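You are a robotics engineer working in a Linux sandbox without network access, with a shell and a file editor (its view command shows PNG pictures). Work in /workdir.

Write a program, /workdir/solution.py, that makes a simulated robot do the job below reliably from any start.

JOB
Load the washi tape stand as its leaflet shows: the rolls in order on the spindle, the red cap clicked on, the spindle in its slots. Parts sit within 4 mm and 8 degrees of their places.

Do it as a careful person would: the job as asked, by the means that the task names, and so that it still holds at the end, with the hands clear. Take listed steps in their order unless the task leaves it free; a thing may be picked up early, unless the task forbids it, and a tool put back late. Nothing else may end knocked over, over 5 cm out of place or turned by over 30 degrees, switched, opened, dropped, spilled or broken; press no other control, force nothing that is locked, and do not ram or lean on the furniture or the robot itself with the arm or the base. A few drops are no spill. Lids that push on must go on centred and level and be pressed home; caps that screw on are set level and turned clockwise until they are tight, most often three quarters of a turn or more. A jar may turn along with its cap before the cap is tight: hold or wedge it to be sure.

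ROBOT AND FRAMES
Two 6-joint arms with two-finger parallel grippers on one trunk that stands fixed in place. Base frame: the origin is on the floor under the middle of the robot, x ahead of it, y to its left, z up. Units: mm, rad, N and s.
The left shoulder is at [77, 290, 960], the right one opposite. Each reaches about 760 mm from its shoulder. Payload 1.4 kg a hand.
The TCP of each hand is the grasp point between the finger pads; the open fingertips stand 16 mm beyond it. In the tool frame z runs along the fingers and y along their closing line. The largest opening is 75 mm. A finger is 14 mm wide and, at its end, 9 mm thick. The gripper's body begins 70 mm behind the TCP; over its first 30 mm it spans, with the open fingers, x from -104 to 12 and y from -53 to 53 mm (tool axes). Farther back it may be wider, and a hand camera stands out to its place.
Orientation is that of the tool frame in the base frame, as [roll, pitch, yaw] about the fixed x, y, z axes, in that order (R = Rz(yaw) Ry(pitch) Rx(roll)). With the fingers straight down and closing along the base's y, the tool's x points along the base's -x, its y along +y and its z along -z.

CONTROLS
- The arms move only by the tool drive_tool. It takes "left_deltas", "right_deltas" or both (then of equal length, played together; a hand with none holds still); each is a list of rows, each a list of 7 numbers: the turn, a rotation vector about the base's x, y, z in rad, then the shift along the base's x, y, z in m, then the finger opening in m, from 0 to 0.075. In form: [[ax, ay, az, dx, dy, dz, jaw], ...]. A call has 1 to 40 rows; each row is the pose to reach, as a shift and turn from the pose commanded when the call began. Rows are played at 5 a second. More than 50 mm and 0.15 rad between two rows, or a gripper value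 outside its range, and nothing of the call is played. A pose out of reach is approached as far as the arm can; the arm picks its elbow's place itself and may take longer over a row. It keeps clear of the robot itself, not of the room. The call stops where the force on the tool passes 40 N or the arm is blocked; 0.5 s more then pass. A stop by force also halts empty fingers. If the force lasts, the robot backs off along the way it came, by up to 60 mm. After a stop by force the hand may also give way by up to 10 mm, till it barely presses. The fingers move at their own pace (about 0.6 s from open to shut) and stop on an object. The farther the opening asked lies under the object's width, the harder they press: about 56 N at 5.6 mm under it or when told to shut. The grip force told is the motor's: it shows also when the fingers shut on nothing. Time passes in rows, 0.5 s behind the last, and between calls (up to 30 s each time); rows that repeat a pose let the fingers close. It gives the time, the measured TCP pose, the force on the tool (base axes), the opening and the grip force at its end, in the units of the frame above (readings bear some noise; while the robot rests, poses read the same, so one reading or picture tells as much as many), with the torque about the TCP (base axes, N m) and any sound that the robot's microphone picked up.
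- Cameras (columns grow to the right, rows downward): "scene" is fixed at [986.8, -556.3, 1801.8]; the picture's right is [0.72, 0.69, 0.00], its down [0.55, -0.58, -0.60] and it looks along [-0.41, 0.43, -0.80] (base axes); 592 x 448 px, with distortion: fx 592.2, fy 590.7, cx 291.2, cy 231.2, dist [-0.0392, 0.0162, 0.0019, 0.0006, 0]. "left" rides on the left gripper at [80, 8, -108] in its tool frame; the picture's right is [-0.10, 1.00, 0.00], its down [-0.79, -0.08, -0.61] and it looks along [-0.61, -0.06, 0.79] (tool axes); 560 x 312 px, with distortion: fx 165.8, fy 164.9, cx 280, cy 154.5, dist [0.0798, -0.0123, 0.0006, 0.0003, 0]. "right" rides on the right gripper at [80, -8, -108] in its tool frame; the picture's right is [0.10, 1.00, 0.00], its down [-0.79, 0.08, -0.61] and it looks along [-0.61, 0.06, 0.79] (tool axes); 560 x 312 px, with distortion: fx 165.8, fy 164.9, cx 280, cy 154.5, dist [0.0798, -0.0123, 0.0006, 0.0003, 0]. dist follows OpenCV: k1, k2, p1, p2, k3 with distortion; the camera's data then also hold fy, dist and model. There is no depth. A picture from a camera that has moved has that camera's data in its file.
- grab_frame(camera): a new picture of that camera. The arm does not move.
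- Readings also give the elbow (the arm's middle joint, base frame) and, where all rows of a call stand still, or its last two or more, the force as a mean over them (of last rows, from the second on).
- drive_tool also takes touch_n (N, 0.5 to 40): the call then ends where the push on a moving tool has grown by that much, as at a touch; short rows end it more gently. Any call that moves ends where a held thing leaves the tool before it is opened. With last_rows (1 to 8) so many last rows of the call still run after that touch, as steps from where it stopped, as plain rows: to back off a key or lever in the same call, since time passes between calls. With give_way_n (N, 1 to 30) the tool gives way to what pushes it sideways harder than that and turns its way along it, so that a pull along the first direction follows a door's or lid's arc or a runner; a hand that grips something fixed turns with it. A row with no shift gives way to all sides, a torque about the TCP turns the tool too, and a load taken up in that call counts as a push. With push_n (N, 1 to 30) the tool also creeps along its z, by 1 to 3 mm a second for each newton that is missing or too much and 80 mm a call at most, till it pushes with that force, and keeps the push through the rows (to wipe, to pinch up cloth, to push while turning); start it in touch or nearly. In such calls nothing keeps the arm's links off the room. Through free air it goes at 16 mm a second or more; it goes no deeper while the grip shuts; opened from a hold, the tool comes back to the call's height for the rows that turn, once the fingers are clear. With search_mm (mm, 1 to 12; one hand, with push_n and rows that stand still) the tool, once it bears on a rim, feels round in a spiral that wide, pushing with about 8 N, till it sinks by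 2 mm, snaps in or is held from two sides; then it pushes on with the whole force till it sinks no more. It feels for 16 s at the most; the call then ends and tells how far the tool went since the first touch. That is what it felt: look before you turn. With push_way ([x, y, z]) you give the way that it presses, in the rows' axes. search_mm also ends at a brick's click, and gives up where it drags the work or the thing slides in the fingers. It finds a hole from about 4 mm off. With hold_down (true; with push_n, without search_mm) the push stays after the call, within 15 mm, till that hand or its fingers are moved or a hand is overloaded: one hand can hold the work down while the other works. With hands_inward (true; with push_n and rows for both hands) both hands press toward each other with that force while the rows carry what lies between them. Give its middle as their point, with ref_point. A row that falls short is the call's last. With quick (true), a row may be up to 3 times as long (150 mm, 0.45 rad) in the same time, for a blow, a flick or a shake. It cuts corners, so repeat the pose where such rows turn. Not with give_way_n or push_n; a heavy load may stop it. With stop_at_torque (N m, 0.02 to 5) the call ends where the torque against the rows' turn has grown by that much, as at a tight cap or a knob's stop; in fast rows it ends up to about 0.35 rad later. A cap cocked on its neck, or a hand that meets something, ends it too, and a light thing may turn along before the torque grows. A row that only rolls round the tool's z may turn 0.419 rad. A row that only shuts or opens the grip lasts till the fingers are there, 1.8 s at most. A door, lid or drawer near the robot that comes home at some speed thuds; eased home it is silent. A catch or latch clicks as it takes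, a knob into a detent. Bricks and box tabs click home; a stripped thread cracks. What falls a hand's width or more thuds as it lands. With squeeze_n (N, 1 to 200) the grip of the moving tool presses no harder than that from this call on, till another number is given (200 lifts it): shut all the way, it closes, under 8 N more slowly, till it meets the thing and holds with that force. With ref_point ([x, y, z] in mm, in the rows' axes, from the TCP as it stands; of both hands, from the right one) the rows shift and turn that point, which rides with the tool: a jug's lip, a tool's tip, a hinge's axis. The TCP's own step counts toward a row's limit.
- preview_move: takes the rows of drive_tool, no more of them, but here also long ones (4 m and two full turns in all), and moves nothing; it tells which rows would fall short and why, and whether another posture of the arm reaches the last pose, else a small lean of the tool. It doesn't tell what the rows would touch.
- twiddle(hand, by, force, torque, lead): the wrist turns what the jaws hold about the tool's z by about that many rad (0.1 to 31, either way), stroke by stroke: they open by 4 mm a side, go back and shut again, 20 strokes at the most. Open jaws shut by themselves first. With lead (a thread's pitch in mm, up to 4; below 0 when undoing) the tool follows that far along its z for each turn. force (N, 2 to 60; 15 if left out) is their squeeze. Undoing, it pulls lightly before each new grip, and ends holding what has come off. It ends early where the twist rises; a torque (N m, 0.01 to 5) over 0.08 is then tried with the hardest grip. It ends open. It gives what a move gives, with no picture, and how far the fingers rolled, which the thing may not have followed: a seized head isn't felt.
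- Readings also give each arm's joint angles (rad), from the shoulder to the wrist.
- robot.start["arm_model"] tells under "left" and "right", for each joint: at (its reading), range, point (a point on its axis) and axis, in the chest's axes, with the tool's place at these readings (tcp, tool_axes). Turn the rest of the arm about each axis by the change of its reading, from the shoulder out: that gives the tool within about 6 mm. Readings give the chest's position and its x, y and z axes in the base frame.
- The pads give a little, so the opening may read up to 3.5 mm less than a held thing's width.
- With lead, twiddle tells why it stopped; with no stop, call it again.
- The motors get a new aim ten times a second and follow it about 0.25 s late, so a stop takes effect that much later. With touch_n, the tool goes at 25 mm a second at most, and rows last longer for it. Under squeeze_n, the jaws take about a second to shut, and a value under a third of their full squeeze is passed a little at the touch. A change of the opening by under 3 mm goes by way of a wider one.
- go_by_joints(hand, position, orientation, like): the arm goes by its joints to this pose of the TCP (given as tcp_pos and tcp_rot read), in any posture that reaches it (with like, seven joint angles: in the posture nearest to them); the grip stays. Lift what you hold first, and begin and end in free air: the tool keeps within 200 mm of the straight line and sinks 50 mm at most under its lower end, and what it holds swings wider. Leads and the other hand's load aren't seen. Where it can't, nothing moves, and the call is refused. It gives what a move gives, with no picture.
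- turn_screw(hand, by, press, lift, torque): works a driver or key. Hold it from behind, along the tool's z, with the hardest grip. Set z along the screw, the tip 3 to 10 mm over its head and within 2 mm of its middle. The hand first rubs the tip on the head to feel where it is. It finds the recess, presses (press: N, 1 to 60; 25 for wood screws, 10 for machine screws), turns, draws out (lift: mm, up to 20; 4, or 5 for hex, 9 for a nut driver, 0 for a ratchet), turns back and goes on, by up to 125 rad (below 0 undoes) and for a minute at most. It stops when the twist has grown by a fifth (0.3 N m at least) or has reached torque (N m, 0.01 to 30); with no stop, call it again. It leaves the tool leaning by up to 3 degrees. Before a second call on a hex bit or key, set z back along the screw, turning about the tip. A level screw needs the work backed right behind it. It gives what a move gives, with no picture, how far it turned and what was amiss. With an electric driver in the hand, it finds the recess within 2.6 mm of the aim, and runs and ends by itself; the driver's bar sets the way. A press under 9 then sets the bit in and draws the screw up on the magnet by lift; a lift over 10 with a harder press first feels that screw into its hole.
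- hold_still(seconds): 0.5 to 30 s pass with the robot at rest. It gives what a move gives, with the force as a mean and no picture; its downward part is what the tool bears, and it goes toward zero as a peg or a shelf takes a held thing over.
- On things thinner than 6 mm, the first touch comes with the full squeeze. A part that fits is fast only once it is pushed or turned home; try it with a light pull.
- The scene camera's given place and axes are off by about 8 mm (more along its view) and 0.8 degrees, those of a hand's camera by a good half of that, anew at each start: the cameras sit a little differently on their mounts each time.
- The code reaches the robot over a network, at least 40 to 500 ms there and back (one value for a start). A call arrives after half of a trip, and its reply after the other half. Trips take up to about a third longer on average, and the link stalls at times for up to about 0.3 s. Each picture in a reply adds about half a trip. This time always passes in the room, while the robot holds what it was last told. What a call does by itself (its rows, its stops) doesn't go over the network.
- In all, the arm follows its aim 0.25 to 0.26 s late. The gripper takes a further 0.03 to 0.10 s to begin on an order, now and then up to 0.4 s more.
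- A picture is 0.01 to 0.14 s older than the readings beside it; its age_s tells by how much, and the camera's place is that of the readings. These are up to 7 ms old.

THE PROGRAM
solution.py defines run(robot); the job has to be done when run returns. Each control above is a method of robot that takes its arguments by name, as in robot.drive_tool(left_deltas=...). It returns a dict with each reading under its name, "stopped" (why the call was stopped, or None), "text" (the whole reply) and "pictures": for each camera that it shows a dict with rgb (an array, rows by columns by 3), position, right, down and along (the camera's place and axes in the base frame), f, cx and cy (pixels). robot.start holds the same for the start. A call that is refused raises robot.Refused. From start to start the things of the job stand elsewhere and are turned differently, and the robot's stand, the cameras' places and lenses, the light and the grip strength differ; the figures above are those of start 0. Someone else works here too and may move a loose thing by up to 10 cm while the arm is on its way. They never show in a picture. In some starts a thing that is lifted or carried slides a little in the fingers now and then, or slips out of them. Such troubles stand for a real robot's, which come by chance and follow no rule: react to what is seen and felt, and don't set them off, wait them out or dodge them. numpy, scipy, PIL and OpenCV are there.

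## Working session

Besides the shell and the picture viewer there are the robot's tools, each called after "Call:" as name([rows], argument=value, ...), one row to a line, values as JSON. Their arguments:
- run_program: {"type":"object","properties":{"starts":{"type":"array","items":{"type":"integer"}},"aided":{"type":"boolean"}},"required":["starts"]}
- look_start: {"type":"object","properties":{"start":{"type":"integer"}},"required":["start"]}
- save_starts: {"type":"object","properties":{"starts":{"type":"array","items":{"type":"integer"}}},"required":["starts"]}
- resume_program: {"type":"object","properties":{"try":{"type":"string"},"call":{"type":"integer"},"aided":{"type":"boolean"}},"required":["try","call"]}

Start 0 reads:
t: 0.0
left_tcp_pos: [307.0, 134.7, 953.5]
left_tcp_rot: [3.136, 0.014, 3.133]
left_force: [-0.1, 1.2, -0.3]
left_moment: [0.0, 0.0, -0.01]
left_gripper_width: 75.3
left_gripper_force: 0.0
left_joint angles: [0.524, 0.234, 0.0, 1.667, 1.232, 1.583, 0.515]
left_elbow: [131.0, 261.5, 1216.2]
right_tcp_pos: [375.7, -186.4, 953.4]
right_tcp_rot: [3.131, 0.0, -3.133]
right_force: [-0.4, -0.4, 0.0]
right_moment: [-0.01, 0.02, -0.02]
right_gripper_width: 75.1
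right_gripper_force: 0.0
right_joint angles: [0.302, 0.407, 0.0, 1.44, 1.292, 1.56, 0.293]
right_elbow: [179.9, -264.5, 1202.9]
chest position: [-0.0, 0.1, 960.0]
chest axes: [[1.0, -0.0002, 0.0], [0.0002, 1.0, 0.0], [0.0, 0.0, 1.0]]
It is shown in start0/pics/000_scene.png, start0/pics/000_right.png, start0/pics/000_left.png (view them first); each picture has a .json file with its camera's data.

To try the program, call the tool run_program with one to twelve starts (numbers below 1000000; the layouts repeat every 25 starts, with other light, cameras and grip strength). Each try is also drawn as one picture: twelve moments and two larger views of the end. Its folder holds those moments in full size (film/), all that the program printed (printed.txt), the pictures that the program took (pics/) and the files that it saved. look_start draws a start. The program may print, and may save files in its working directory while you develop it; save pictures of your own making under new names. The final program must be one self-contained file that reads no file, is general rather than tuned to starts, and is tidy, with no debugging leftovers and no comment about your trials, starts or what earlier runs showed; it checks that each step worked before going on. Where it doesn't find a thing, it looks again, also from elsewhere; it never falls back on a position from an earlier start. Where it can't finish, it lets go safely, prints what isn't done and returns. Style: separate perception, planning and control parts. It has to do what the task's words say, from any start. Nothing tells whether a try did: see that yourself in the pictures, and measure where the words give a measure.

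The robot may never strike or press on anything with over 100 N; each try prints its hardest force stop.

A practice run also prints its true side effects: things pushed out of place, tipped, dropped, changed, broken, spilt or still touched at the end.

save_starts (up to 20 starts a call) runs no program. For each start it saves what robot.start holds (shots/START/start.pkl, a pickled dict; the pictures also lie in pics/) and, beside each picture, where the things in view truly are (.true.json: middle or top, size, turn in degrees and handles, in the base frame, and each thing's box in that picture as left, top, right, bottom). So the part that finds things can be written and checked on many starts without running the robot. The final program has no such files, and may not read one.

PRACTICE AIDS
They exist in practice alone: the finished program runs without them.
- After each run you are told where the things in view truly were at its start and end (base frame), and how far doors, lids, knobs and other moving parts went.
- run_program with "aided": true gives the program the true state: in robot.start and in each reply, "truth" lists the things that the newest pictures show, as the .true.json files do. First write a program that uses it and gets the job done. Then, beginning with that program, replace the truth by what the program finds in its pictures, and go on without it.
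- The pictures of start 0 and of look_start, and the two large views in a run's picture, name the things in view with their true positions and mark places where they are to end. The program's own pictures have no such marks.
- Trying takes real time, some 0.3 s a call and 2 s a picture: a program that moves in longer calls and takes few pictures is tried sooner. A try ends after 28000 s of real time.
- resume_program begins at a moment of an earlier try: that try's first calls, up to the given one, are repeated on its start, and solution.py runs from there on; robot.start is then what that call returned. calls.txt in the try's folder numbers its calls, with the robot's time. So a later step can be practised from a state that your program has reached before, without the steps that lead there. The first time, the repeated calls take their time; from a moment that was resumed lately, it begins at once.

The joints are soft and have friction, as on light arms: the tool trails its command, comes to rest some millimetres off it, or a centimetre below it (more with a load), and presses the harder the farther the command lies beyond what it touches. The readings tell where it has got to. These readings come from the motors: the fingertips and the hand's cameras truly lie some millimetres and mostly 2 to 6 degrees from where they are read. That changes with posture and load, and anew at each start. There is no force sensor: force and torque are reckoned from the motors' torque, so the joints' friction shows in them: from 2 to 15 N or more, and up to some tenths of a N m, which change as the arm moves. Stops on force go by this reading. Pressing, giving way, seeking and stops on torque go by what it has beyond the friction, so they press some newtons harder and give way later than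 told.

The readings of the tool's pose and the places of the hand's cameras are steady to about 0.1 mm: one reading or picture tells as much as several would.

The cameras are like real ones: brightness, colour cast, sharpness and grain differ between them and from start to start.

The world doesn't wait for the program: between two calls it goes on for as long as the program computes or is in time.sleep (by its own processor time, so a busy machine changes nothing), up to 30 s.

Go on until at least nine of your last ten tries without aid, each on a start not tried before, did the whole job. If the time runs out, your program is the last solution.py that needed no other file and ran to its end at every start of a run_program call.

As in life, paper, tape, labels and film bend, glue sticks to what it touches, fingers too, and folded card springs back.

```bash
cd /workdir; ls -laR . | head -50; cat start0/pics/*.json; nproc; free -g; python3 -V
```

```text
.:
total 16
drwxr-xr-x  4 agent agent 4096 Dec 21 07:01 .
drwxr-xr-x 22 root  root  4096 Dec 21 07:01 ..
drwxr-xr-x  2 agent agent 4096 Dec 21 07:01 pics
drwxr-xr-x  3 agent agent 4096 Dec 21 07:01 start0

./pics:
total 8
drwxr-xr-x 2 agent agent 4096 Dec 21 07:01 .
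drwxr-xr-x 4 agent agent 4096 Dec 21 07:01 ..

./start0:
total 12
drwxr-xr-x 3 agent agent 4096 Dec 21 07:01 .
drwxr-xr-x 4 agent agent 4096 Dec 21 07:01 ..
drwxr-xr-x 2 agent agent 4096 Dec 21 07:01 pics

./start0/pics:
total 828
drwxr-xr-x 2 agent agent   4096 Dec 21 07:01 .
drwxr-xr-x 3 agent agent   4096 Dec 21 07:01 ..
-rw-r--r-- 1 agent agent    275 Jan  1  1970 000_left.json
-rw-r--r-- 1 agent agent 214744 Jan  1  1970 000_left.png
-rw-r--r-- 1 agent agent    275 Jan  1  1970 000_right.json
-rw-r--r-- 1 agent agent 242562 Jan  1  1970 000_right.png
-rw-r--r-- 1 agent agent    273 Jan  1  1970 000_scene.json
-rw-r--r-- 1 agent agent 361060 Jan  1  1970 000_scene.png
{"position": [225.9, 142.9, 1060.2], "right": [0.1062, 0.9944, 0.0056], "down": [0.7778, -0.0866, 0.6226], "along": [0.6196, -0.0618, -0.7824], "f": 165.8, "cx": 280.0, "cy": 154.5, "fy": 164.9, "dist": [0.0798, -0.0123, 0.0006, 0.0003, 0], "model": "radial", "age_s": 0.029}{"position": [297.0, -195.6, 1060.5], "right": [-0.1062, 0.9943, 0.0095], "down": [0.7861, 0.0781, 0.6131], "along": [0.6088, 0.0726, -0.7899], "f": 165.8, "cx": 280.0, "cy": 154.5, "fy": 164.9, "dist": [0.0798, -0.0123, 0.0006, 0.0003, 0], "model": "radial", "age_s": 0.041}{"position": [986.8, -556.3, 1801.8], "right": [0.724, 0.6898, 0.0], "down": [0.5542, -0.5816, -0.5955], "along": [-0.4108, 0.4311, -0.8034], "f": 592.2, "cx": 291.2, "cy": 231.2, "fy": 590.7, "dist": [-0.0392, 0.0162, 0.0019, 0.0006, 0], "model": "radial", "age_s": 0.031}2
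               total        used        free      shared  buff/cache   available
Mem:               3           0           3           0           0           3
Swap:              0           0           0
Python 3.13.15
```

View /workdir/start0/pics/000_scene.png

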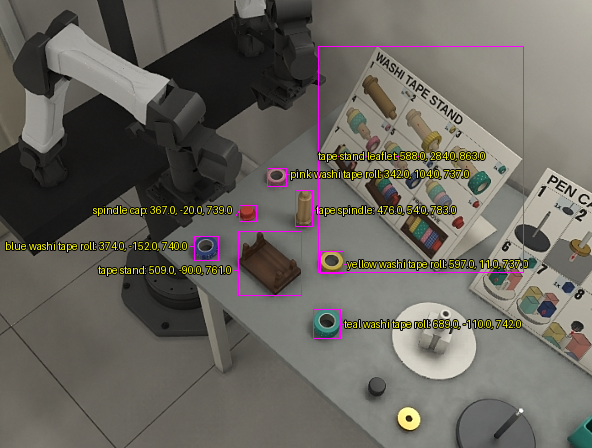

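View /workdir/start0/pics/000_right.png

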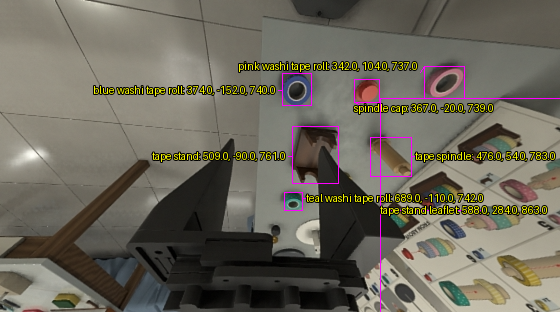

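View /workdir/start0/pics/000_left.png

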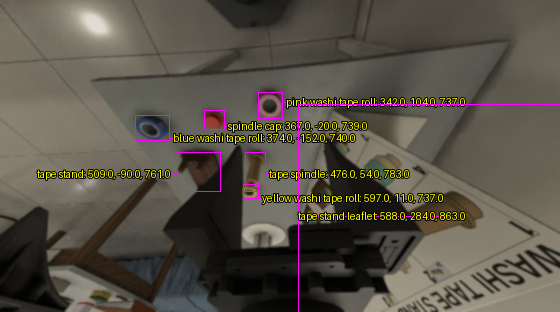

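Call:
save_starts(starts=[0,1,2,3,4,5,6,7,8,9,10,11,12,13,14,15,16,17,18,19])

```text
shots/0: start.pkl, pics/000_scene.true.json, pics/000_right.true.json, pics/000_left.true.json
shots/1: start.pkl, pics/000_scene.true.json, pics/000_right.true.json, pics/000_left.true.json
shots/2: start.pkl, pics/000_scene.true.json, pics/000_right.true.json, pics/000_left.true.json
shots/3: start.pkl, pics/000_scene.true.json, pics/000_right.true.json, pics/000_left.true.json
shots/4: start.pkl, pics/000_scene.true.json, pics/000_right.true.json, pics/000_left.true.json
shots/5: start.pkl, pics/000_scene.true.json, pics/000_right.true.json, pics/000_left.true.json
shots/6: start.pkl, pics/000_scene.true.json, pics/000_right.true.json, pics/000_left.true.json
shots/7: start.pkl, pics/000_scene.true.json, pics/000_right.true.json, pics/000_left.true.json
shots/8: start.pkl, pics/000_scene.true.json, pics/000_right.true.json, pics/000_left.true.json
shots/9: start.pkl, pics/000_scene.true.json, pics/000_right.true.json, pics/000_left.true.json
shots/10: start.pkl, pics/000_scene.true.json, pics/000_right.true.json, pics/000_left.true.json
shots/11: start.pkl, pics/000_scene.true.json, pics/000_right.true.json, pics/000_left.true.json
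shots/12: start.pkl, pics/000_scene.true.json, pics/000_right.true.json, pics/000_left.true.json
shots/13: start.pkl, pics/000_scene.true.json, pics/000_right.true.json, pics/000_left.true.json
shots/14: start.pkl, pics/000_scene.true.json, pics/000_right.true.json, pics/000_left.true.json
shots/15: start.pkl, pics/000_scene.true.json, pics/000_right.true.json, pics/000_left.true.json
shots/16: start.pkl, pics/000_scene.true.json, pics/000_right.true.json, pics/000_left.true.json
shots/17: start.pkl, pics/000_scene.true.json, pics/000_right.true.json, pics/000_left.true.json
shots/18: start.pkl, pics/000_scene.true.json, pics/000_right.true.json, pics/000_left.true.json
shots/19: start.pkl, pics/000_scene.true.json, pics/000_right.true.json, pics/000_left.true.json
```

Call:
look_start(start=1)

```text
t: 0.0
left_tcp_pos: [338.3, 204.1, 952.7]
left_tcp_rot: [-3.138, 0.005, 3.138]
left_force: [0.2, 0.2, -0.3]
left_moment: [0.0, -0.01, -0.03]
left_gripper_width: 75.0
left_gripper_force: 0.1
left_joint angles: [0.288, 0.244, 0.0, 1.658, 1.234, 1.569, 0.284]
left_elbow: [138.3, 276.5, 1216.6]
right_tcp_pos: [259.4, -75.8, 989.3]
right_tcp_rot: [3.129, -0.005, -3.129]
right_force: [0.8, -0.5, 0.0]
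right_moment: [0.01, -0.01, 0.01]
right_gripper_width: 75.2
right_gripper_force: 0.0
right_joint angles: [0.738, 0.223, 0.0, 1.541, 1.374, 1.559, 0.726]
right_elbow: [117.9, -248.4, 1217.0]
chest position: [-0.0, -0.1, 960.0]
chest axes: [[1.0, 0.0002, 0.0], [-0.0002, 1.0, 0.0], [0.0, 0.0, 1.0]]
pictures: runs/002_start1/pics/000_scene.png, runs/002_start1/pics/000_right.png, runs/002_start1/pics/000_left.png
```

```bash
cd /workdir; ls shots/0 shots/0/pics runs runs/*; cat shots/0/pics/000_scene.true.json; python3 -c "
import pickle
d=pickle.load(open('shots/0/start.pkl','rb'))
for k,v in d.items():
    if k=='pictures':
        for c,p in v.items(): print(c,{a:(b.shape if a=='rgb' else b) for a,b in p.items()})
    else: print(k,v)
"; pip list 2>/dev/null
```

```text
runs:
002_start1

runs/002_start1:
pics

shots/0:
pics
start.pkl

shots/0/pics:
000_left.json
000_left.png
000_left.true.json
000_right.json
000_right.png
000_right.true.json
000_scene.json
000_scene.png
000_scene.true.json
{"time_s": 0.0, "things": [{"name": "tape stand", "centre": [509.0, -90.0, 761.0], "size": [116.0, 80.0, 62.0], "yaw": 178.0, "tilt": 0, "foot_top_z": [730.0, 792.0], "box": [238, 231, 301, 295]}, {"name": "tape spindle", "centre": [476.0, 54.0, 783.0], "size": [40.0, 40.0, 107.0], "yaw": 178.0, "tilt": 0, "foot_top_z": [730.0, 837.0], "box": [295, 190, 312, 226]}, {"name": "yellow washi tape roll", "centre": [597.0, 11.0, 737.0], "size": [47.0, 47.0, 15.0], "yaw": -17.0, "tilt": 0, "foot_top_z": [730.0, 745.0], "box": [320, 251, 343, 273]}, {"name": "teal washi tape roll", "centre": [689.0, -110.0, 742.0], "size": [51.0, 51.0, 25.0], "yaw": 11.0, "tilt": 0, "foot_top_z": [730.0, 755.0], "box": [313, 309, 340, 338]}, {"name": "pink washi tape roll", "centre": [342.0, 104.0, 737.0], "size":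 [45.0, 45.0, 15.0], "yaw": -126.0, "tilt": 0, "foot_top_z": [730.0, 745.0], "box": [267, 168, 286, 186]}, {"name": "blue washi tape roll", "centre": [374.0, -152.0, 740.0], "size": [49.0, 49.0, 20.0], "yaw": 57.0, "tilt": 0, "foot_top_z": [730.0, 750.0], "box": [194, 236, 218, 260]}, {"name": "spindle cap", "centre": [367.0, -20.0, 739.0], "size": [39.0, 39.0, 18.0], "yaw": 53.0, "tilt": 0, "foot_top_z": [730.0, 748.0], "box": [239, 205, 256, 221]}, {"name": "tape stand leaflet", "centre": [588.0, 284.0, 863.0], "size": [420.0, 193.0, 265.0], "yaw": -11.0, "tilt": 0, "foot_top_z": [730.0, 995.0], "box": [318, 46, 523, 272]}]}stopped None
text t: 0.0
left_tcp_pos: [307.0, 134.7, 953.5]
left_tcp_rot: [3.136, 0.014, 3.133]
left_force: [-0.1, 1.2, -0.3]
left_moment: [0.0, 0.0, -0.01]
left_gripper_width: 75.3
left_gripper_force: 0.0
left_joint angles: [0.524, 0.234, 0.0, 1.667, 1.232, 1.583, 0.515]
left_elbow: [131.0, 261.5, 1216.2]
right_tcp_pos: [375.7, -186.4, 953.4]
right_tcp_rot: [3.131, 0.0, -3.133]
right_force: [-0.4, -0.4, 0.0]
right_moment: [-0.01, 0.02, -0.02]
right_gripper_width: 75.1
right_gripper_force: 0.0
right_joint angles: [0.302, 0.407, 0.0, 1.44, 1.292, 1.56, 0.293]
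right_elbow: [179.9, -264.5, 1202.9]
chest position: [-0.0, 0.1, 960.0]
chest axes: [[1.0, -0.0002, 0.0], [0.0002, 1.0, 0.0], [0.0, 0.0, 1.0]]
t 0.0
left_tcp_pos [307.0, 134.7, 953.5]
left_tcp_rot [3.136, 0.014, 3.133]
left_force [-0.1, 1.2, -0.3]
left_moment [0.0, 0.0, -0.01]
left_gripper_width 75.3
left_gripper_force 0.0
left_joint angles [0.524, 0.234, 0.0, 1.667, 1.232, 1.583, 0.515]
left_elbow [131.0, 261.5, 1216.2]
right_tcp_pos [375.7, -186.4, 953.4]
right_tcp_rot [3.131, 0.0, -3.133]
right_force [-0.4, -0.4, 0.0]
right_moment [-0.01, 0.02, -0.02]
right_gripper_width 75.1
right_gripper_force 0.0
right_joint angles [0.302, 0.407, 0.0, 1.44, 1.292, 1.56, 0.293]
right_elbow [179.9, -264.5, 1202.9]
chest position [-0.0, 0.1, 960.0]
chest axes [[1.0, -0.0002, 0.0], [0.0002, 1.0, 0.0], [0.0, 0.0, 1.0]]
scene {'position': array([ 986.8, -556.3, 1801.8]), 'right': array([0.724 , 0.6898, 0.    ]), 'down': array([ 0.5542, -0.5816, -0.5955]), 'along': array([-0.4108,  0.4311, -0.8034]), 'f': 592.2, 'cx': 291.2, 'cy': 231.2, 'fy': 590.7, 'dist': array([-0.0392,  0.0162,  0.0019,  0.0006,  0.    ]), 'model': 'radial', 'age_s': 0.031, 'rgb': (448, 592, 3)}
right {'position': array([ 297. , -195.6, 1060.5]), 'right': array([-0.1062,  0.9943,  0.0095]), 'down': array([0.7861, 0.0781, 0.6131]), 'along': array([ 0.6088,  0.0726, -0.7899]), 'f': 165.8, 'cx': 280.0, 'cy': 154.5, 'fy': 164.9, 'dist': array([ 0.0798, -0.0123,  0.0006,  0.0003,  0.    ]), 'model': 'radial', 'age_s': 0.041, 'rgb': (312, 560, 3)}
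left {'position': array([ 225.9,  142.9, 1060.2]), 'right': array([0.1062, 0.9944, 0.0056]), 'down': array([ 0.7778, -0.0866,  0.6226]), 'along': array([ 0.6196, -0.0618, -0.7824]), 'f': 165.8, 'cx': 280.0, 'cy': 154.5, 'fy': 164.9, 'dist': array([ 0.0798, -0.0123,  0.0006,  0.0003,  0.    ]), 'model': 'radial', 'age_s': 0.029, 'rgb': (312, 560, 3)}
arm_model {'left': {'at': [0.52342, 0.2337, 0.0, 1.66627, 1.23185, 1.58214, 0.51417], 'range': [[-2.58309, 3.01942], [-1.53589, 2.05949], [0.0, 0.0], [0.03491, 3.05433], [-1.53589, 1.53589], [0.03491, 3.10669], [-2.05949, 2.05949]], 'point': [[60.0, 300.0, -40.9], [77.3, 290.0, 0.0], [77.3, 290.0, 0.0], [130.3, 259.4, 256.8], [347.9, 133.8, 234.4], [382.7, 113.7, 160.8], [349.0, 133.7, 125.1]], 'axis': [[0.0, 0.0, -1.0], [0.4999, 0.8661, 0.0], [0.0, 0.0, 0.0], [0.4999, 0.8661, 0.0], [0.4999, 0.8661, 0.0], [0.8661, -0.4999, 0.0099], [-0.0142, -0.0049, 0.9999]], 'slides': [False, False, False, False, False, False, False], 'tcp': [306.9, 134.7, -6.5], 'tool_axes': [[-0.9999, 0.0093, -0.0142], [0.0092, 0.9999, 0.0051], [0.0142, 0.0049, -0.9999]]}, 'right': {'at': [0.30212, 0.40701, 0.0, 1.43937, 1.29154, 1.5612, 0.29391], 'range': [[-2.58309, 3.01942], [-1.53589, 2.05949], [0.0, 0.0], [0.03491, 3.05433], [-1.53589, 1.53589], [0.03491, 3.10669], [-2.05949, 2.05949]], 'point': [[60.0, -300.0, -40.9], [79.1, -294.0, 0.0], [79.1, -294.0, 0.0], [178.8, -262.9, 242.4], [419.5, -187.9, 233.5], [457.5, -176.1, 159.7], [419.8, -187.5, 124.2]], 'axis': [[0.0, 0.0, 1.0], [-0.2976, 0.9547, 0.0], [0.0, 0.0, 0.0], [-0.2976, 0.9547, 0.0], [-0.2976, 0.9547, 0.0], [-0.9547, -0.2976, -0.0038], [0.0007, 0.0104, -0.9999]], 'slides': [False, False, False, False, False, False, False], 'tcp': [375.9, -186.5, -6.8], 'tool_axes': [[-1.0, -0.0083, -0.0008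], [-0.0083, 0.9999, 0.0104], [0.0007, 0.0104, -0.9999]]}}
```

View /workdir/runs/002_start1/pics/000_scene.png

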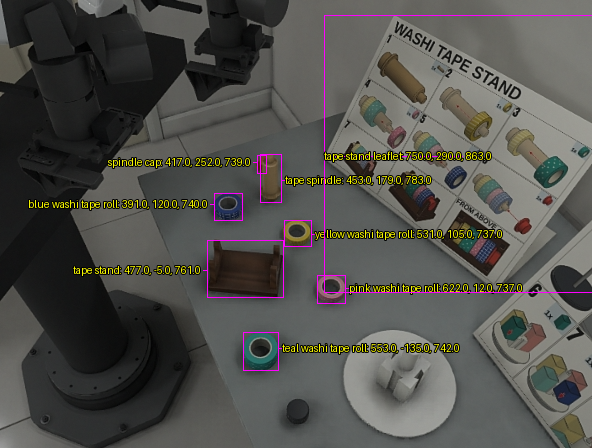

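```bash
cd /workdir; mkdir -p dev; cat > dev/montage.py <<'E'
import pickle, numpy as np, cv2, json
for k in range(0,20,6):
    ims=[]
    for s in range(k,min(k+6,20)):
        d=pickle.load(open(f'shots/{s}/start.pkl','rb'))
        im=d['pictures']['scene']['rgb'][...,::-1].copy()
        print(s, im.shape, d['pictures']['scene']['position'], d['pictures']['scene']['f'],d['pictures']['left']['f'],d['pictures']['left']['rgb'].shape, d['chest position'], d['left_tcp_pos'], d['right_tcp_pos'])
        im=cv2.resize(im,(592,448))
        cv2.putText(im,str(s),(5,20),0,0.7,(0,255,255),2)
        ims.append(im)
    while len(ims)<6: ims.append(np.zeros_like(ims[0]))
    cv2.imwrite(f'dev/m{k}.png',np.vstack([np.hstack(ims[:3]),np.hstack(ims[3:])]))
for s in range(20):
    T={}
    for c in ['scene','left','right']:
        for t in json.load(open(f'shots/{s}/pics/000_{c}.true.json'))['things']: T[t['name']]=t
    print(s)
    for n,t in sorted(T.items()): print('   ',n,t['centre'],t['size'],t['yaw'],t['tilt'],t['foot_top_z'])
E
python3 dev/montage.py
```

```text
0 (448, 592, 3) [ 986.8 -556.3 1801.8] 592.2 165.8 (312, 560, 3) [-0.0, 0.1, 960.0] [307.0, 134.7, 953.5] [375.7, -186.4, 953.4]
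1 (448, 592, 3) [ 705.6 -474.4 1496.8] 540.4 165.8 (312, 560, 3) [-0.0, -0.1, 960.0] [338.3, 204.1, 952.7] [259.4, -75.8, 989.3]
2 (448, 592, 3) [ -35.2  817.7 1623.4] 592.2 165.8 (312, 560, 3) [-0.1, -0.0, 960.0] [283.5, 174.5, 987.6] [268.8, -44.6, 953.0]
3 (448, 592, 3) [ 754.2 -421.9 1396. ] 570.6 165.8 (312, 560, 3) [0.1, -0.0, 960.0] [302.8, 253.3, 978.6] [268.9, -54.2, 952.7]
4 (448, 592, 3) [ 448.1 -628.2 1555.6] 592.2 165.8 (312, 560, 3) [0.1, -0.1, 960.0] [342.1, 198.1, 951.8] [356.7, -477.7, 953.9]
5 (448, 592, 3) [ 649.9 -822.1 1777.9] 592.2 165.8 (312, 560, 3) [-0.1, -0.0, 960.1] [282.8, 181.4, 992.9] [297.7, -407.8, 978.2]
6 (448, 592, 3) [ 403.8 -823.6 1815.9] 592.2 165.8 (312, 560, 3) [0.1, 0.1, 960.0] [296.3, 264.0, 984.8] [294.1, -413.7, 951.6]
7 (448, 592, 3) [ 296.2 -603.8 1398.4] 524.1 165.8 (312, 560, 3) [-0.1, -0.1, 960.1] [304.8, 131.9, 954.0] [303.9, -141.6, 1020.1]
8 (448, 592, 3) [ 584.7 -652.1 1365.9] 592.2 165.8 (312, 560, 3) [-0.0, 0.0, 960.1] [293.6, 163.2, 1010.9] [298.3, -147.0, 1014.1]
9 (448, 592, 3) [ 789.9 -944.8 1661.1] 592.2 165.8 (312, 560, 3) [-0.1, 0.1, 960.1] [306.4, 129.3, 990.3] [267.3, -453.2, 1013.4]
10 (448, 592, 3) [ 743.4 -333.1 1541.9] 532.6 165.8 (312, 560, 3) [0.2, -0.1, 960.1] [351.9, 243.7, 952.9] [321.1, -88.5, 953.4]
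11 (448, 592, 3) [ 755.2 -634.  1447. ] 592.2 165.8 (312, 560, 3) [-0.1, -0.1, 960.1] [346.2, 190.2, 953.3] [279.7, -439.8, 952.7]
12 (448, 592, 3) [ 670.9 -686.8 1400.2] 566.7 165.8 (312, 560, 3) [-0.2, -0.0, 960.0] [266.3, 453.5, 975.2] [258.1, -467.6, 1019.7]
13 (448, 592, 3) [1230.7  -58.5 1313.2] 537.5 165.8 (312, 560, 3) [-0.2, 0.1, 960.0] [299.8, 145.9, 1023.1] [309.1, -121.4, 953.3]
14 (448, 592, 3) [ -60.1  929.1 1529. ] 592.2 165.8 (312, 560, 3) [-0.2, -0.1, 959.9] [345.3, 191.6, 952.9] [284.3, -426.7, 982.1]
15 (448, 592, 3) [ 563.1 -519.8 1536.3] 545.1 165.8 (312, 560, 3) [-0.0, 0.1, 960.2] [300.6, 144.4, 991.1] [308.0, -124.4, 994.1]
16 (448, 592, 3) [ 777.  -895.1 1676.4] 592.2 165.8 (312, 560, 3) [0.3, -0.1, 960.0] [358.9, 161.9, 953.2] [307.1, -125.3, 1007.3]
17 (448, 592, 3) [ -45.6 -712.  1361.2] 592.2 165.8 (312, 560, 3) [-0.1, -0.2, 960.0] [355.1, 172.6, 953.3] [280.6, -440.7, 1017.3]
18 (448, 592, 3) [ 643.  -524.7 1541.8] 592.2 165.8 (312, 560, 3) [-0.0, 0.1, 960.1] [360.4, 296.4, 952.8] [299.8, -393.8, 949.9]
19 (448, 592, 3) [1169.  -168.3 1411.3] 527.9 165.8 (312, 560, 3) [0.0, -0.2, 960.1] [320.6, 93.0, 953.8] [309.6, -121.1, 953.4]
0
    blue washi tape roll [374.0, -152.0, 740.0] [49.0, 49.0, 20.0] 57.0 0 [730.0, 750.0]
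    pink washi tape roll [342.0, 104.0, 737.0] [45.0, 45.0, 15.0] -126.0 0 [730.0, 745.0]
    spindle cap [367.0, -20.0, 739.0] [39.0, 39.0, 18.0] 53.0 0 [730.0, 748.0]
    tape spindle [476.0, 54.0, 783.0] [40.0, 40.0, 107.0] 178.0 0 [730.0, 837.0]
    tape stand [509.0, -90.0, 761.0] [116.0, 80.0, 62.0] 178.0 0 [730.0, 792.0]
    tape stand leaflet [588.0, 284.0, 863.0] [420.0, 193.0, 265.0] -11.0 0 [730.0, 995.0]
    teal washi tape roll [689.0, -110.0, 742.0] [51.0, 51.0, 25.0] 11.0 0 [730.0, 755.0]
    yellow washi tape roll [597.0, 11.0, 737.0] [47.0, 47.0, 15.0] -17.0 0 [730.0, 745.0]
1
    blue washi tape roll [391.0, 120.0, 740.0] [49.0, 49.0, 20.0] -97.0 0 [730.0, 750.0]
    pink washi tape roll [622.0, 12.0, 737.0] [45.0, 45.0, 15.0] 117.0 0 [730.0, 745.0]
    spindle cap [417.0, 252.0, 739.0] [39.0, 39.0, 18.0] -104.0 0 [730.0, 748.0]
    tape spindle [453.0, 179.0, 783.0] [40.0, 40.0, 107.0] 52.0 0 [730.0, 837.0]
    tape stand [477.0, -5.0, 761.0] [116.0, 80.0, 62.0] 13.0 0 [730.0, 792.0]
    tape stand leaflet [750.0, 290.0, 863.0] [420.0, 193.0, 265.0] -30.0 0 [730.0, 995.0]
    teal washi tape roll [553.0, -135.0, 742.0] [51.0, 51.0, 25.0] 77.0 0 [730.0, 755.0]
    yellow washi tape roll [531.0, 105.0, 737.0] [47.0, 47.0, 15.0] -133.0 0 [730.0, 745.0]
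2
    bearing ring [350.0, -325.0, 734.0] [41.0, 41.0, 9.0] -90.0 0 [730.0, 739.0]
    blue washi tape roll [476.0, 48.0, 740.0] [49.0, 49.0, 20.0] -165.0 0 [730.0, 750.0]
    carousel knob [355.0, -245.0, 743.0] [31.0, 31.0, 26.0] -90.0 0 [730.0, 755.0]
    carousel turntable [515.0, -265.0, 786.0] [165.0, 165.0, 112.0] -70.0 0 [730.0, 842.0]
    pink washi tape roll [357.0, 48.0, 737.0] [45.0, 45.0, 15.0] -42.0 0 [730.0, 745.0]
    spindle cap [417.0, 124.0, 739.0] [39.0, 39.0, 18.0] 156.0 0 [730.0, 748.0]
    tape spindle [559.0, 162.0, 783.0] [40.0, 40.0, 107.0] 142.0 0 [730.0, 837.0]
    tape stand [363.0, 210.0, 761.0] [116.0, 80.0, 62.0] -175.0 0 [730.0, 792.0]
    teal washi tape roll [358.0, -55.0, 742.0] [51.0, 51.0, 25.0] 25.0 0 [730.0, 755.0]
    yellow washi tape roll [348.0, -184.0, 737.0] [47.0, 47.0, 15.0] 150.0 0 [730.0, 745.0]
3
    blue washi tape roll [261.0, 186.0, 740.0] [49.0, 49.0, 20.0] 77.0 0 [730.0, 750.0]
    carousel knob [601.0, -170.0, 743.0] [31.0, 31.0, 26.0] -45.0 0 [730.0, 755.0]
    pink washi tape roll [326.0, 107.0, 737.0] [45.0, 45.0, 15.0] 78.0 0 [730.0, 745.0]
    spindle cap [341.0, 260.0, 739.0] [39.0, 39.0, 18.0] -136.0 0 [730.0, 748.0]
    tape spindle [502.0, 186.0, 783.0] [40.0, 40.0, 107.0] -69.0 0 [730.0, 837.0]
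    tape stand [525.0, 16.0, 761.0] [116.0, 80.0, 62.0] -44.0 0 [730.0, 792.0]
    tape stand leaflet [653.0, 333.0, 863.0] [420.0, 193.0, 265.0] -45.0 0 [730.0, 995.0]
    teal washi tape roll [383.0, 41.0, 742.0] [51.0, 51.0, 25.0] 175.0 0 [730.0, 755.0]
    yellow washi tape roll [405.0, 209.0, 737.0] [47.0, 47.0, 15.0] -1.0 0 [730.0, 745.0]
4
    bearing ring [689.0, -336.0, 734.0] [41.0, 41.0, 9.0] -45.0 0 [730.0, 739.0]
    blue washi tape roll [329.0, 51.0, 740.0] [49.0, 49.0, 20.0] 40.0 0 [730.0, 750.0]
    carousel knob [636.0, -276.0, 743.0] [31.0, 31.0, 26.0] -45.0 0 [730.0, 755.0]
    pink washi tape roll [573.0, -101.0, 737.0] [45.0, 45.0, 15.0] 167.0 0 [730.0, 745.0]
    spindle cap [407.0, 215.0, 739.0] [39.0, 39.0, 18.0] 123.0 0 [730.0, 748.0]
    tape spindle [527.0, -164.0, 783.0] [40.0, 40.0, 107.0] -155.0 0 [730.0, 837.0]
    tape stand [457.0, 90.0, 761.0] [116.0, 80.0, 62.0] -15.0 0 [730.0, 792.0]
    tape stand leaflet [717.0, 225.0, 863.0] [420.0, 193.0, 265.0] -42.0 0 [730.0, 995.0]
    teal washi tape roll [384.0, -92.0, 742.0] [51.0, 51.0, 25.0] 145.0 0 [730.0, 755.0]
    yellow washi tape roll [600.0, 108.0, 737.0] [47.0, 47.0, 15.0] 124.0 0 [730.0, 745.0]
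5
    blue washi tape roll [565.0, 143.0, 740.0] [49.0, 49.0, 20.0] -109.0 0 [730.0, 750.0]
    pink washi tape roll [675.0, 63.0, 737.0] [45.0, 45.0, 15.0] 100.0 0 [730.0, 745.0]
    spindle cap [393.0, 17.0, 739.0] [39.0, 39.0, 18.0] -104.0 0 [730.0, 748.0]
    tape spindle [495.0, -61.0, 783.0] [40.0, 40.0, 107.0] -127.0 0 [730.0, 837.0]
    tape stand [464.0, 260.0, 761.0] [116.0, 80.0, 62.0] 147.0 0 [730.0, 792.0]
    teal washi tape roll [564.0, 11.0, 742.0] [51.0, 51.0, 25.0] -162.0 0 [730.0, 755.0]
    yellow washi tape roll [475.0, 43.0, 737.0] [47.0, 47.0, 15.0] 77.0 0 [730.0, 745.0]
6
    blue washi tape roll [511.0, 206.0, 740.0] [49.0, 49.0, 20.0] 139.0 0 [730.0, 750.0]
    carousel knob [601.0, -170.0, 743.0] [31.0, 31.0, 26.0] -45.0 0 [730.0, 755.0]
    pink washi tape roll [577.0, 134.0, 737.0] [45.0, 45.0, 15.0] 49.0 0 [730.0, 745.0]
    spindle cap [316.0, 218.0, 739.0] [39.0, 39.0, 18.0] -36.0 0 [730.0, 748.0]
    tape spindle [372.0, 4.0, 783.0] [40.0, 40.0, 107.0] -87.0 0 [730.0, 837.0]
    tape stand [474.0, 72.0, 761.0] [116.0, 80.0, 62.0] -179.0 0 [730.0, 792.0]
    tape stand leaflet [703.0, 310.0, 863.0] [420.0, 193.0, 265.0] -51.0 0 [730.0, 995.0]
    teal washi tape roll [519.0, -102.0, 742.0] [51.0, 51.0, 25.0] 122.0 0 [730.0, 755.0]
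    yellow washi tape roll [632.0, 75.0, 737.0] [47.0, 47.0, 15.0] -52.0 0 [730.0, 745.0]
7
    bearing ring [400.0, -375.0, 734.0] [41.0, 41.0, 9.0] -90.0 0 [730.0, 739.0]
    blue washi tape roll [426.0, 197.0, 740.0] [49.0, 49.0, 20.0] -47.0 0 [730.0, 750.0]
    carousel knob [405.0, -295.0, 743.0] [31.0, 31.0, 26.0] -90.0 0 [730.0, 755.0]
    carousel turntable [565.0, -315.0, 786.0] [165.0, 165.0, 112.0] -70.0 0 [730.0, 842.0]
    pink washi tape roll [555.0, 107.0, 737.0] [45.0, 45.0, 15.0] -99.0 0 [730.0, 745.0]
    spindle cap [382.0, 77.0, 739.0] [39.0, 39.0, 18.0] 88.0 0 [730.0, 748.0]
    tape spindle [466.0, 112.0, 783.0] [40.0, 40.0, 107.0] 179.0 0 [730.0, 837.0]
    tape stand [473.0, -34.0, 761.0] [116.0, 80.0, 62.0] -90.0 0 [730.0, 792.0]
    teal washi tape roll [574.0, -151.0, 742.0] [51.0, 51.0, 25.0] 85.0 0 [730.0, 755.0]
    yellow washi tape roll [379.0, -153.0, 737.0] [47.0, 47.0, 15.0] 113.0 0 [730.0, 745.0]
8
    blue washi tape roll [433.0, 126.0, 740.0] [49.0, 49.0, 20.0] -179.0 0 [730.0, 750.0]
    pink washi tape roll [524.0, -149.0, 737.0] [45.0, 45.0, 15.0] -144.0 0 [730.0, 745.0]
    spindle cap [542.0, 181.0, 739.0] [39.0, 39.0, 18.0] 26.0 0 [730.0, 748.0]
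    tape spindle [340.0, 42.0, 783.0] [40.0, 40.0, 107.0] -16.0 0 [730.0, 837.0]
    tape stand [513.0, 42.0, 761.0] [116.0, 80.0, 62.0] -126.0 0 [730.0, 792.0]
    teal washi tape roll [448.0, -109.0, 742.0] [51.0, 51.0, 25.0] 150.0 0 [730.0, 755.0]
    yellow washi tape roll [606.0, -2.0, 737.0] [47.0, 47.0, 15.0] 164.0 0 [730.0, 745.0]
9
    blue washi tape roll [317.0, 55.0, 740.0] [49.0, 49.0, 20.0] 69.0 0 [730.0, 750.0]
    pink washi tape roll [543.0, 124.0, 737.0] [45.0, 45.0, 15.0] 21.0 0 [730.0, 745.0]
    spindle cap [407.0, 99.0, 739.0] [39.0, 39.0, 18.0] -172.0 0 [730.0, 748.0]
    tape spindle [401.0, -2.0, 783.0] [40.0, 40.0, 107.0] -89.0 0 [730.0, 837.0]
    tape stand [517.0, -63.0, 761.0] [116.0, 80.0, 62.0] -119.0 0 [730.0, 792.0]
    tape stand leaflet [686.0, 225.0, 863.0] [420.0, 193.0, 265.0] -41.0 0 [730.0, 995.0]
    teal washi tape roll [571.0, -227.0, 742.0] [51.0, 51.0, 25.0] 26.0 0 [730.0, 755.0]
    yellow washi tape roll [690.0, -7.0, 737.0] [47.0, 47.0, 15.0] -7.0 0 [730.0, 745.0]
10
    blue washi tape roll [377.0, 167.0, 740.0] [49.0, 49.0, 20.0] -29.0 0 [730.0, 750.0]
    carousel knob [636.0, -205.0, 743.0] [31.0, 31.0, 26.0] -45.0 0 [730.0, 755.0]
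    pink washi tape roll [538.0, -89.0, 737.0] [45.0, 45.0, 15.0] -13.0 0 [730.0, 745.0]
    spindle cap [514.0, 270.0, 739.0] [39.0, 39.0, 18.0] -131.0 0 [730.0, 748.0]
    tape spindle [433.0, 55.0, 783.0] [40.0, 40.0, 107.0] -180.0 0 [730.0, 837.0]
    tape stand [545.0, 152.0, 761.0] [116.0, 80.0, 62.0] -43.0 0 [730.0, 792.0]
    tape stand leaflet [702.0, 321.0, 863.0] [420.0, 193.0, 265.0] -38.0 0 [730.0, 995.0]
    teal washi tape roll [524.0, 17.0, 742.0] [51.0, 51.0, 25.0] -148.0 0 [730.0, 755.0]
    yellow washi tape roll [636.0, 50.0, 737.0] [47.0, 47.0, 15.0] -90.0 0 [730.0, 745.0]
11
    blue washi tape roll [532.0, 160.0, 740.0] [49.0, 49.0, 20.0] -39.0 0 [730.0, 750.0]
    pink washi tape roll [328.0, 116.0, 737.0] [45.0, 45.0, 15.0] 41.0 0 [730.0, 745.0]
    spindle cap [389.0, 54.0, 739.0] [39.0, 39.0, 18.0] -84.0 0 [730.0, 748.0]
    tape spindle [507.0, -108.0, 783.0] [40.0, 40.0, 107.0] 135.0 0 [730.0, 837.0]
    tape stand [497.0, 20.0, 761.0] [116.0, 80.0, 62.0] -127.0 0 [730.0, 792.0]
    tape stand leaflet [711.0, 261.0, 863.0] [420.0, 193.0, 265.0] -39.0 0 [730.0, 995.0]
    teal washi tape roll [570.0, -166.0, 742.0] [51.0, 51.0, 25.0] -15.0 0 [730.0, 755.0]
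    yellow washi tape roll [677.0, 48.0, 737.0] [47.0, 47.0, 15.0] 64.0 0 [730.0, 745.0]
12
    blue washi tape roll [567.0, 79.0, 740.0] [49.0, 49.0, 20.0] -30.0 0 [730.0, 750.0]
    pink washi tape roll [522.0, 184.0, 737.0] [45.0, 45.0, 15.0] 108.0 0 [730.0, 745.0]
    spindle cap [444.0, -137.0, 739.0] [39.0, 39.0, 18.0] -100.0 0 [730.0, 748.0]
    tape spindle [371.0, 80.0, 783.0] [40.0, 40.0, 107.0] 100.0 0 [730.0, 837.0]
    tape stand [481.0, -42.0, 761.0] [116.0, 80.0, 62.0] -45.0 0 [730.0, 792.0]
    teal washi tape roll [586.0, -115.0, 742.0] [51.0, 51.0, 25.0] -157.0 0 [730.0, 755.0]
    yellow washi tape roll [645.0, -55.0, 737.0] [47.0, 47.0, 15.0] 106.0 0 [730.0, 745.0]
13
    blue washi tape roll [527.0, -99.0, 740.0] [49.0, 49.0, 20.0] -22.0 0 [730.0, 750.0]
    pink washi tape roll [411.0, -119.0, 737.0] [45.0, 45.0, 15.0] -110.0 0 [730.0, 745.0]
    spindle cap [432.0, 28.0, 739.0] [39.0, 39.0, 18.0] 2.0 0 [730.0, 748.0]
    tape spindle [526.0, 30.0, 783.0] [40.0, 40.0, 107.0] -97.0 0 [730.0, 837.0]
    tape stand [308.0, 32.0, 761.0] [116.0, 80.0, 62.0] -85.0 0 [730.0, 792.0]
    tape stand leaflet [547.0, 334.0, 863.0] [420.0, 193.0, 265.0] 6.0 0 [730.0, 995.0]
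    teal washi tape roll [635.0, -82.0, 742.0] [51.0, 51.0, 25.0] -8.0 0 [730.0, 755.0]
    yellow washi tape roll [633.0, 98.0, 737.0] [47.0, 47.0, 15.0] -147.0 0 [730.0, 745.0]
14
    bearing ring [400.0, -275.0, 734.0] [41.0, 41.0, 9.0] -90.0 0 [730.0, 739.0]
    blue pen cup [427.0, -635.0, 762.0] [56.0, 50.0, 64.0] 5.0 0 [730.0, 794.0]
    blue washi tape roll [602.0, -24.0, 740.0] [49.0, 49.0, 20.0] -28.0 0 [730.0, 750.0]
    carousel foot [480.0, -410.0, 805.0] [138.0, 138.0, 151.0] -90.0 0 [730.0, 881.0]
    carousel knob [405.0, -195.0, 743.0] [31.0, 31.0, 26.0] -90.0 0 [730.0, 755.0]
    carousel turntable [565.0, -215.0, 786.0] [165.0, 165.0, 112.0] -70.0 0 [730.0, 842.0]
    pink washi tape roll [467.0, 37.0, 737.0] [45.0, 45.0, 15.0] 175.0 0 [730.0, 745.0]
    red pen cup [579.0, -632.0, 780.0] [56.0, 50.0, 100.0] -80.0 0 [730.0, 830.0]
    spindle cap [387.0, 170.0, 739.0] [39.0, 39.0, 18.0] -171.0 0 [730.0, 748.0]
    tape spindle [622.0, 316.0, 783.0] [40.0, 40.0, 107.0] 165.0 0 [730.0, 837.0]
    tape stand [505.0, 150.0, 761.0] [116.0, 80.0, 62.0] 22.0 0 [730.0, 792.0]
    teal pen cup [589.0, -538.0, 768.0] [56.0, 50.0, 76.0] 82.0 0 [730.0, 806.0]
    teal washi tape roll [380.0, 244.0, 742.0] [51.0, 51.0, 25.0] -125.0 0 [730.0, 755.0]
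    yellow pen cup [420.0, -532.0, 774.0] [56.0, 50.0, 88.0] -98.0 0 [730.0, 818.0]
    yellow washi tape roll [406.0, -131.0, 737.0] [47.0, 47.0, 15.0] -48.0 0 [730.0, 745.0]
15
    blue washi tape roll [655.0, -8.0, 740.0] [49.0, 49.0, 20.0] -171.0 0 [730.0, 750.0]
    carousel knob [636.0, -276.0, 743.0] [31.0, 31.0, 26.0] -45.0 0 [730.0, 755.0]
    pink washi tape roll [338.0, 2.0, 737.0] [45.0, 45.0, 15.0] -50.0 0 [730.0, 745.0]
    spindle cap [495.0, 200.0, 739.0] [39.0, 39.0, 18.0] -64.0 0 [730.0, 748.0]
    tape spindle [588.0, 113.0, 783.0] [40.0, 40.0, 107.0] 54.0 0 [730.0, 837.0]
    tape stand [464.0, 35.0, 761.0] [116.0, 80.0, 62.0] 110.0 0 [730.0, 792.0]
    tape stand leaflet [708.0, 221.0, 863.0] [420.0, 193.0, 265.0] -45.0 0 [730.0, 995.0]
    teal washi tape roll [545.0, -183.0, 742.0] [51.0, 51.0, 25.0] 41.0 0 [730.0, 755.0]
    yellow washi tape roll [578.0, -52.0, 737.0] [47.0, 47.0, 15.0] -132.0 0 [730.0, 745.0]
16
    blue washi tape roll [362.0, 155.0, 740.0] [49.0, 49.0, 20.0] 146.0 0 [730.0, 750.0]
    carousel knob [636.0, -276.0, 743.0] [31.0, 31.0, 26.0] -45.0 0 [730.0, 755.0]
    pink washi tape roll [497.0, 112.0, 737.0] [45.0, 45.0, 15.0] 148.0 0 [730.0, 745.0]
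    spindle cap [278.0, 80.0, 739.0] [39.0, 39.0, 18.0] -86.0 0 [730.0, 748.0]
    tape spindle [394.0, 75.0, 783.0] [40.0, 40.0, 107.0] 89.0 0 [730.0, 837.0]
    tape stand [596.0, 31.0, 761.0] [116.0, 80.0, 62.0] 178.0 0 [730.0, 792.0]
    tape stand leaflet [761.0, 178.0, 863.0] [420.0, 193.0, 265.0] -43.0 0 [730.0, 995.0]
    teal washi tape roll [468.0, -60.0, 742.0] [51.0, 51.0, 25.0] 36.0 0 [730.0, 755.0]
    yellow washi tape roll [347.0, -34.0, 737.0] [47.0, 47.0, 15.0] -29.0 0 [730.0, 745.0]
17
    bearing ring [300.0, -375.0, 734.0] [41.0, 41.0, 9.0] -90.0 0 [730.0, 739.0]
    blue pen cup [327.0, -735.0, 762.0] [56.0, 50.0, 64.0] 5.0 0 [730.0, 794.0]
    blue washi tape roll [391.0, -88.0, 740.0] [49.0, 49.0, 20.0] -146.0 0 [730.0, 750.0]
    carousel foot [380.0, -510.0, 805.0] [138.0, 138.0, 151.0] -90.0 0 [730.0, 881.0]
    carousel knob [305.0, -295.0, 743.0] [31.0, 31.0, 26.0] -90.0 0 [730.0, 755.0]
    carousel turntable [465.0, -315.0, 786.0] [165.0, 165.0, 112.0] -70.0 0 [730.0, 842.0]
    pink washi tape roll [432.0, 26.0, 737.0] [45.0, 45.0, 15.0] 0.0 0 [730.0, 745.0]
    red pen cup [479.0, -732.0, 780.0] [56.0, 50.0, 100.0] -80.0 0 [730.0, 830.0]
    spindle cap [495.0, -165.0, 739.0] [39.0, 39.0, 18.0] 153.0 0 [730.0, 748.0]
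    tape spindle [501.0, -54.0, 783.0] [40.0, 40.0, 107.0] -54.0 0 [730.0, 837.0]
    tape stand [376.0, 173.0, 761.0] [116.0, 80.0, 62.0] 1.0 0 [730.0, 792.0]
    tape stand leaflet [705.0, -43.0, 863.0] [420.0, 193.0, 265.0] -96.0 0 [730.0, 995.0]
    teal pen cup [489.0, -638.0, 768.0] [56.0, 50.0, 76.0] 82.0 0 [730.0, 806.0]
    teal washi tape roll [300.0, -179.0, 742.0] [51.0, 51.0, 25.0] -61.0 0 [730.0, 755.0]
    yellow pen cup [320.0, -632.0, 774.0] [56.0, 50.0, 88.0] -98.0 0 [730.0, 818.0]
    yellow washi tape roll [358.0, 16.0, 737.0] [47.0, 47.0, 15.0] -175.0 0 [730.0, 745.0]
18
    blue washi tape roll [503.0, 352.0, 740.0] [49.0, 49.0, 20.0] 1.0 0 [730.0, 750.0]
    pink washi tape roll [475.0, 64.0, 737.0] [45.0, 45.0, 15.0] 146.0 0 [730.0, 745.0]
    spindle cap [449.0, 234.0, 739.0] [39.0, 39.0, 18.0] 31.0 0 [730.0, 748.0]
    tape spindle [372.0, 315.0, 783.0] [40.0, 40.0, 107.0] -68.0 0 [730.0, 837.0]
    tape stand [576.0, 117.0, 761.0] [116.0, 80.0, 62.0] -74.0 0 [730.0, 792.0]
    tape stand leaflet [723.0, 351.0, 863.0] [420.0, 193.0, 265.0] -43.0 0 [730.0, 995.0]
    teal washi tape roll [571.0, -84.0, 742.0] [51.0, 51.0, 25.0] 152.0 0 [730.0, 755.0]
    yellow washi tape roll [558.0, 288.0, 737.0] [47.0, 47.0, 15.0] -34.0 0 [730.0, 745.0]
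19
    blue washi tape roll [466.0, 2.0, 740.0] [49.0, 49.0, 20.0] -97.0 0 [730.0, 750.0]
    pink washi tape roll [660.0, 80.0, 737.0] [45.0, 45.0, 15.0] 98.0 0 [730.0, 745.0]
    spindle cap [539.0, 73.0, 739.0] [39.0, 39.0, 18.0] -94.0 0 [730.0, 748.0]
    tape spindle [335.0, 90.0, 783.0] [40.0, 40.0, 107.0] -40.0 0 [730.0, 837.0]
    tape stand [353.0, -72.0, 761.0] [116.0, 80.0, 62.0] 101.0 0 [730.0, 792.0]
    tape stand leaflet [565.0, 320.0, 863.0] [420.0, 193.0, 265.0] 4.0 0 [730.0, 995.0]
    teal washi tape roll [599.0, -61.0, 742.0] [51.0, 51.0, 25.0] -26.0 0 [730.0, 755.0]
    yellow washi tape roll [473.0, -115.0, 737.0] [47.0, 47.0, 15.0] 157.0 0 [730.0, 745.0]
```

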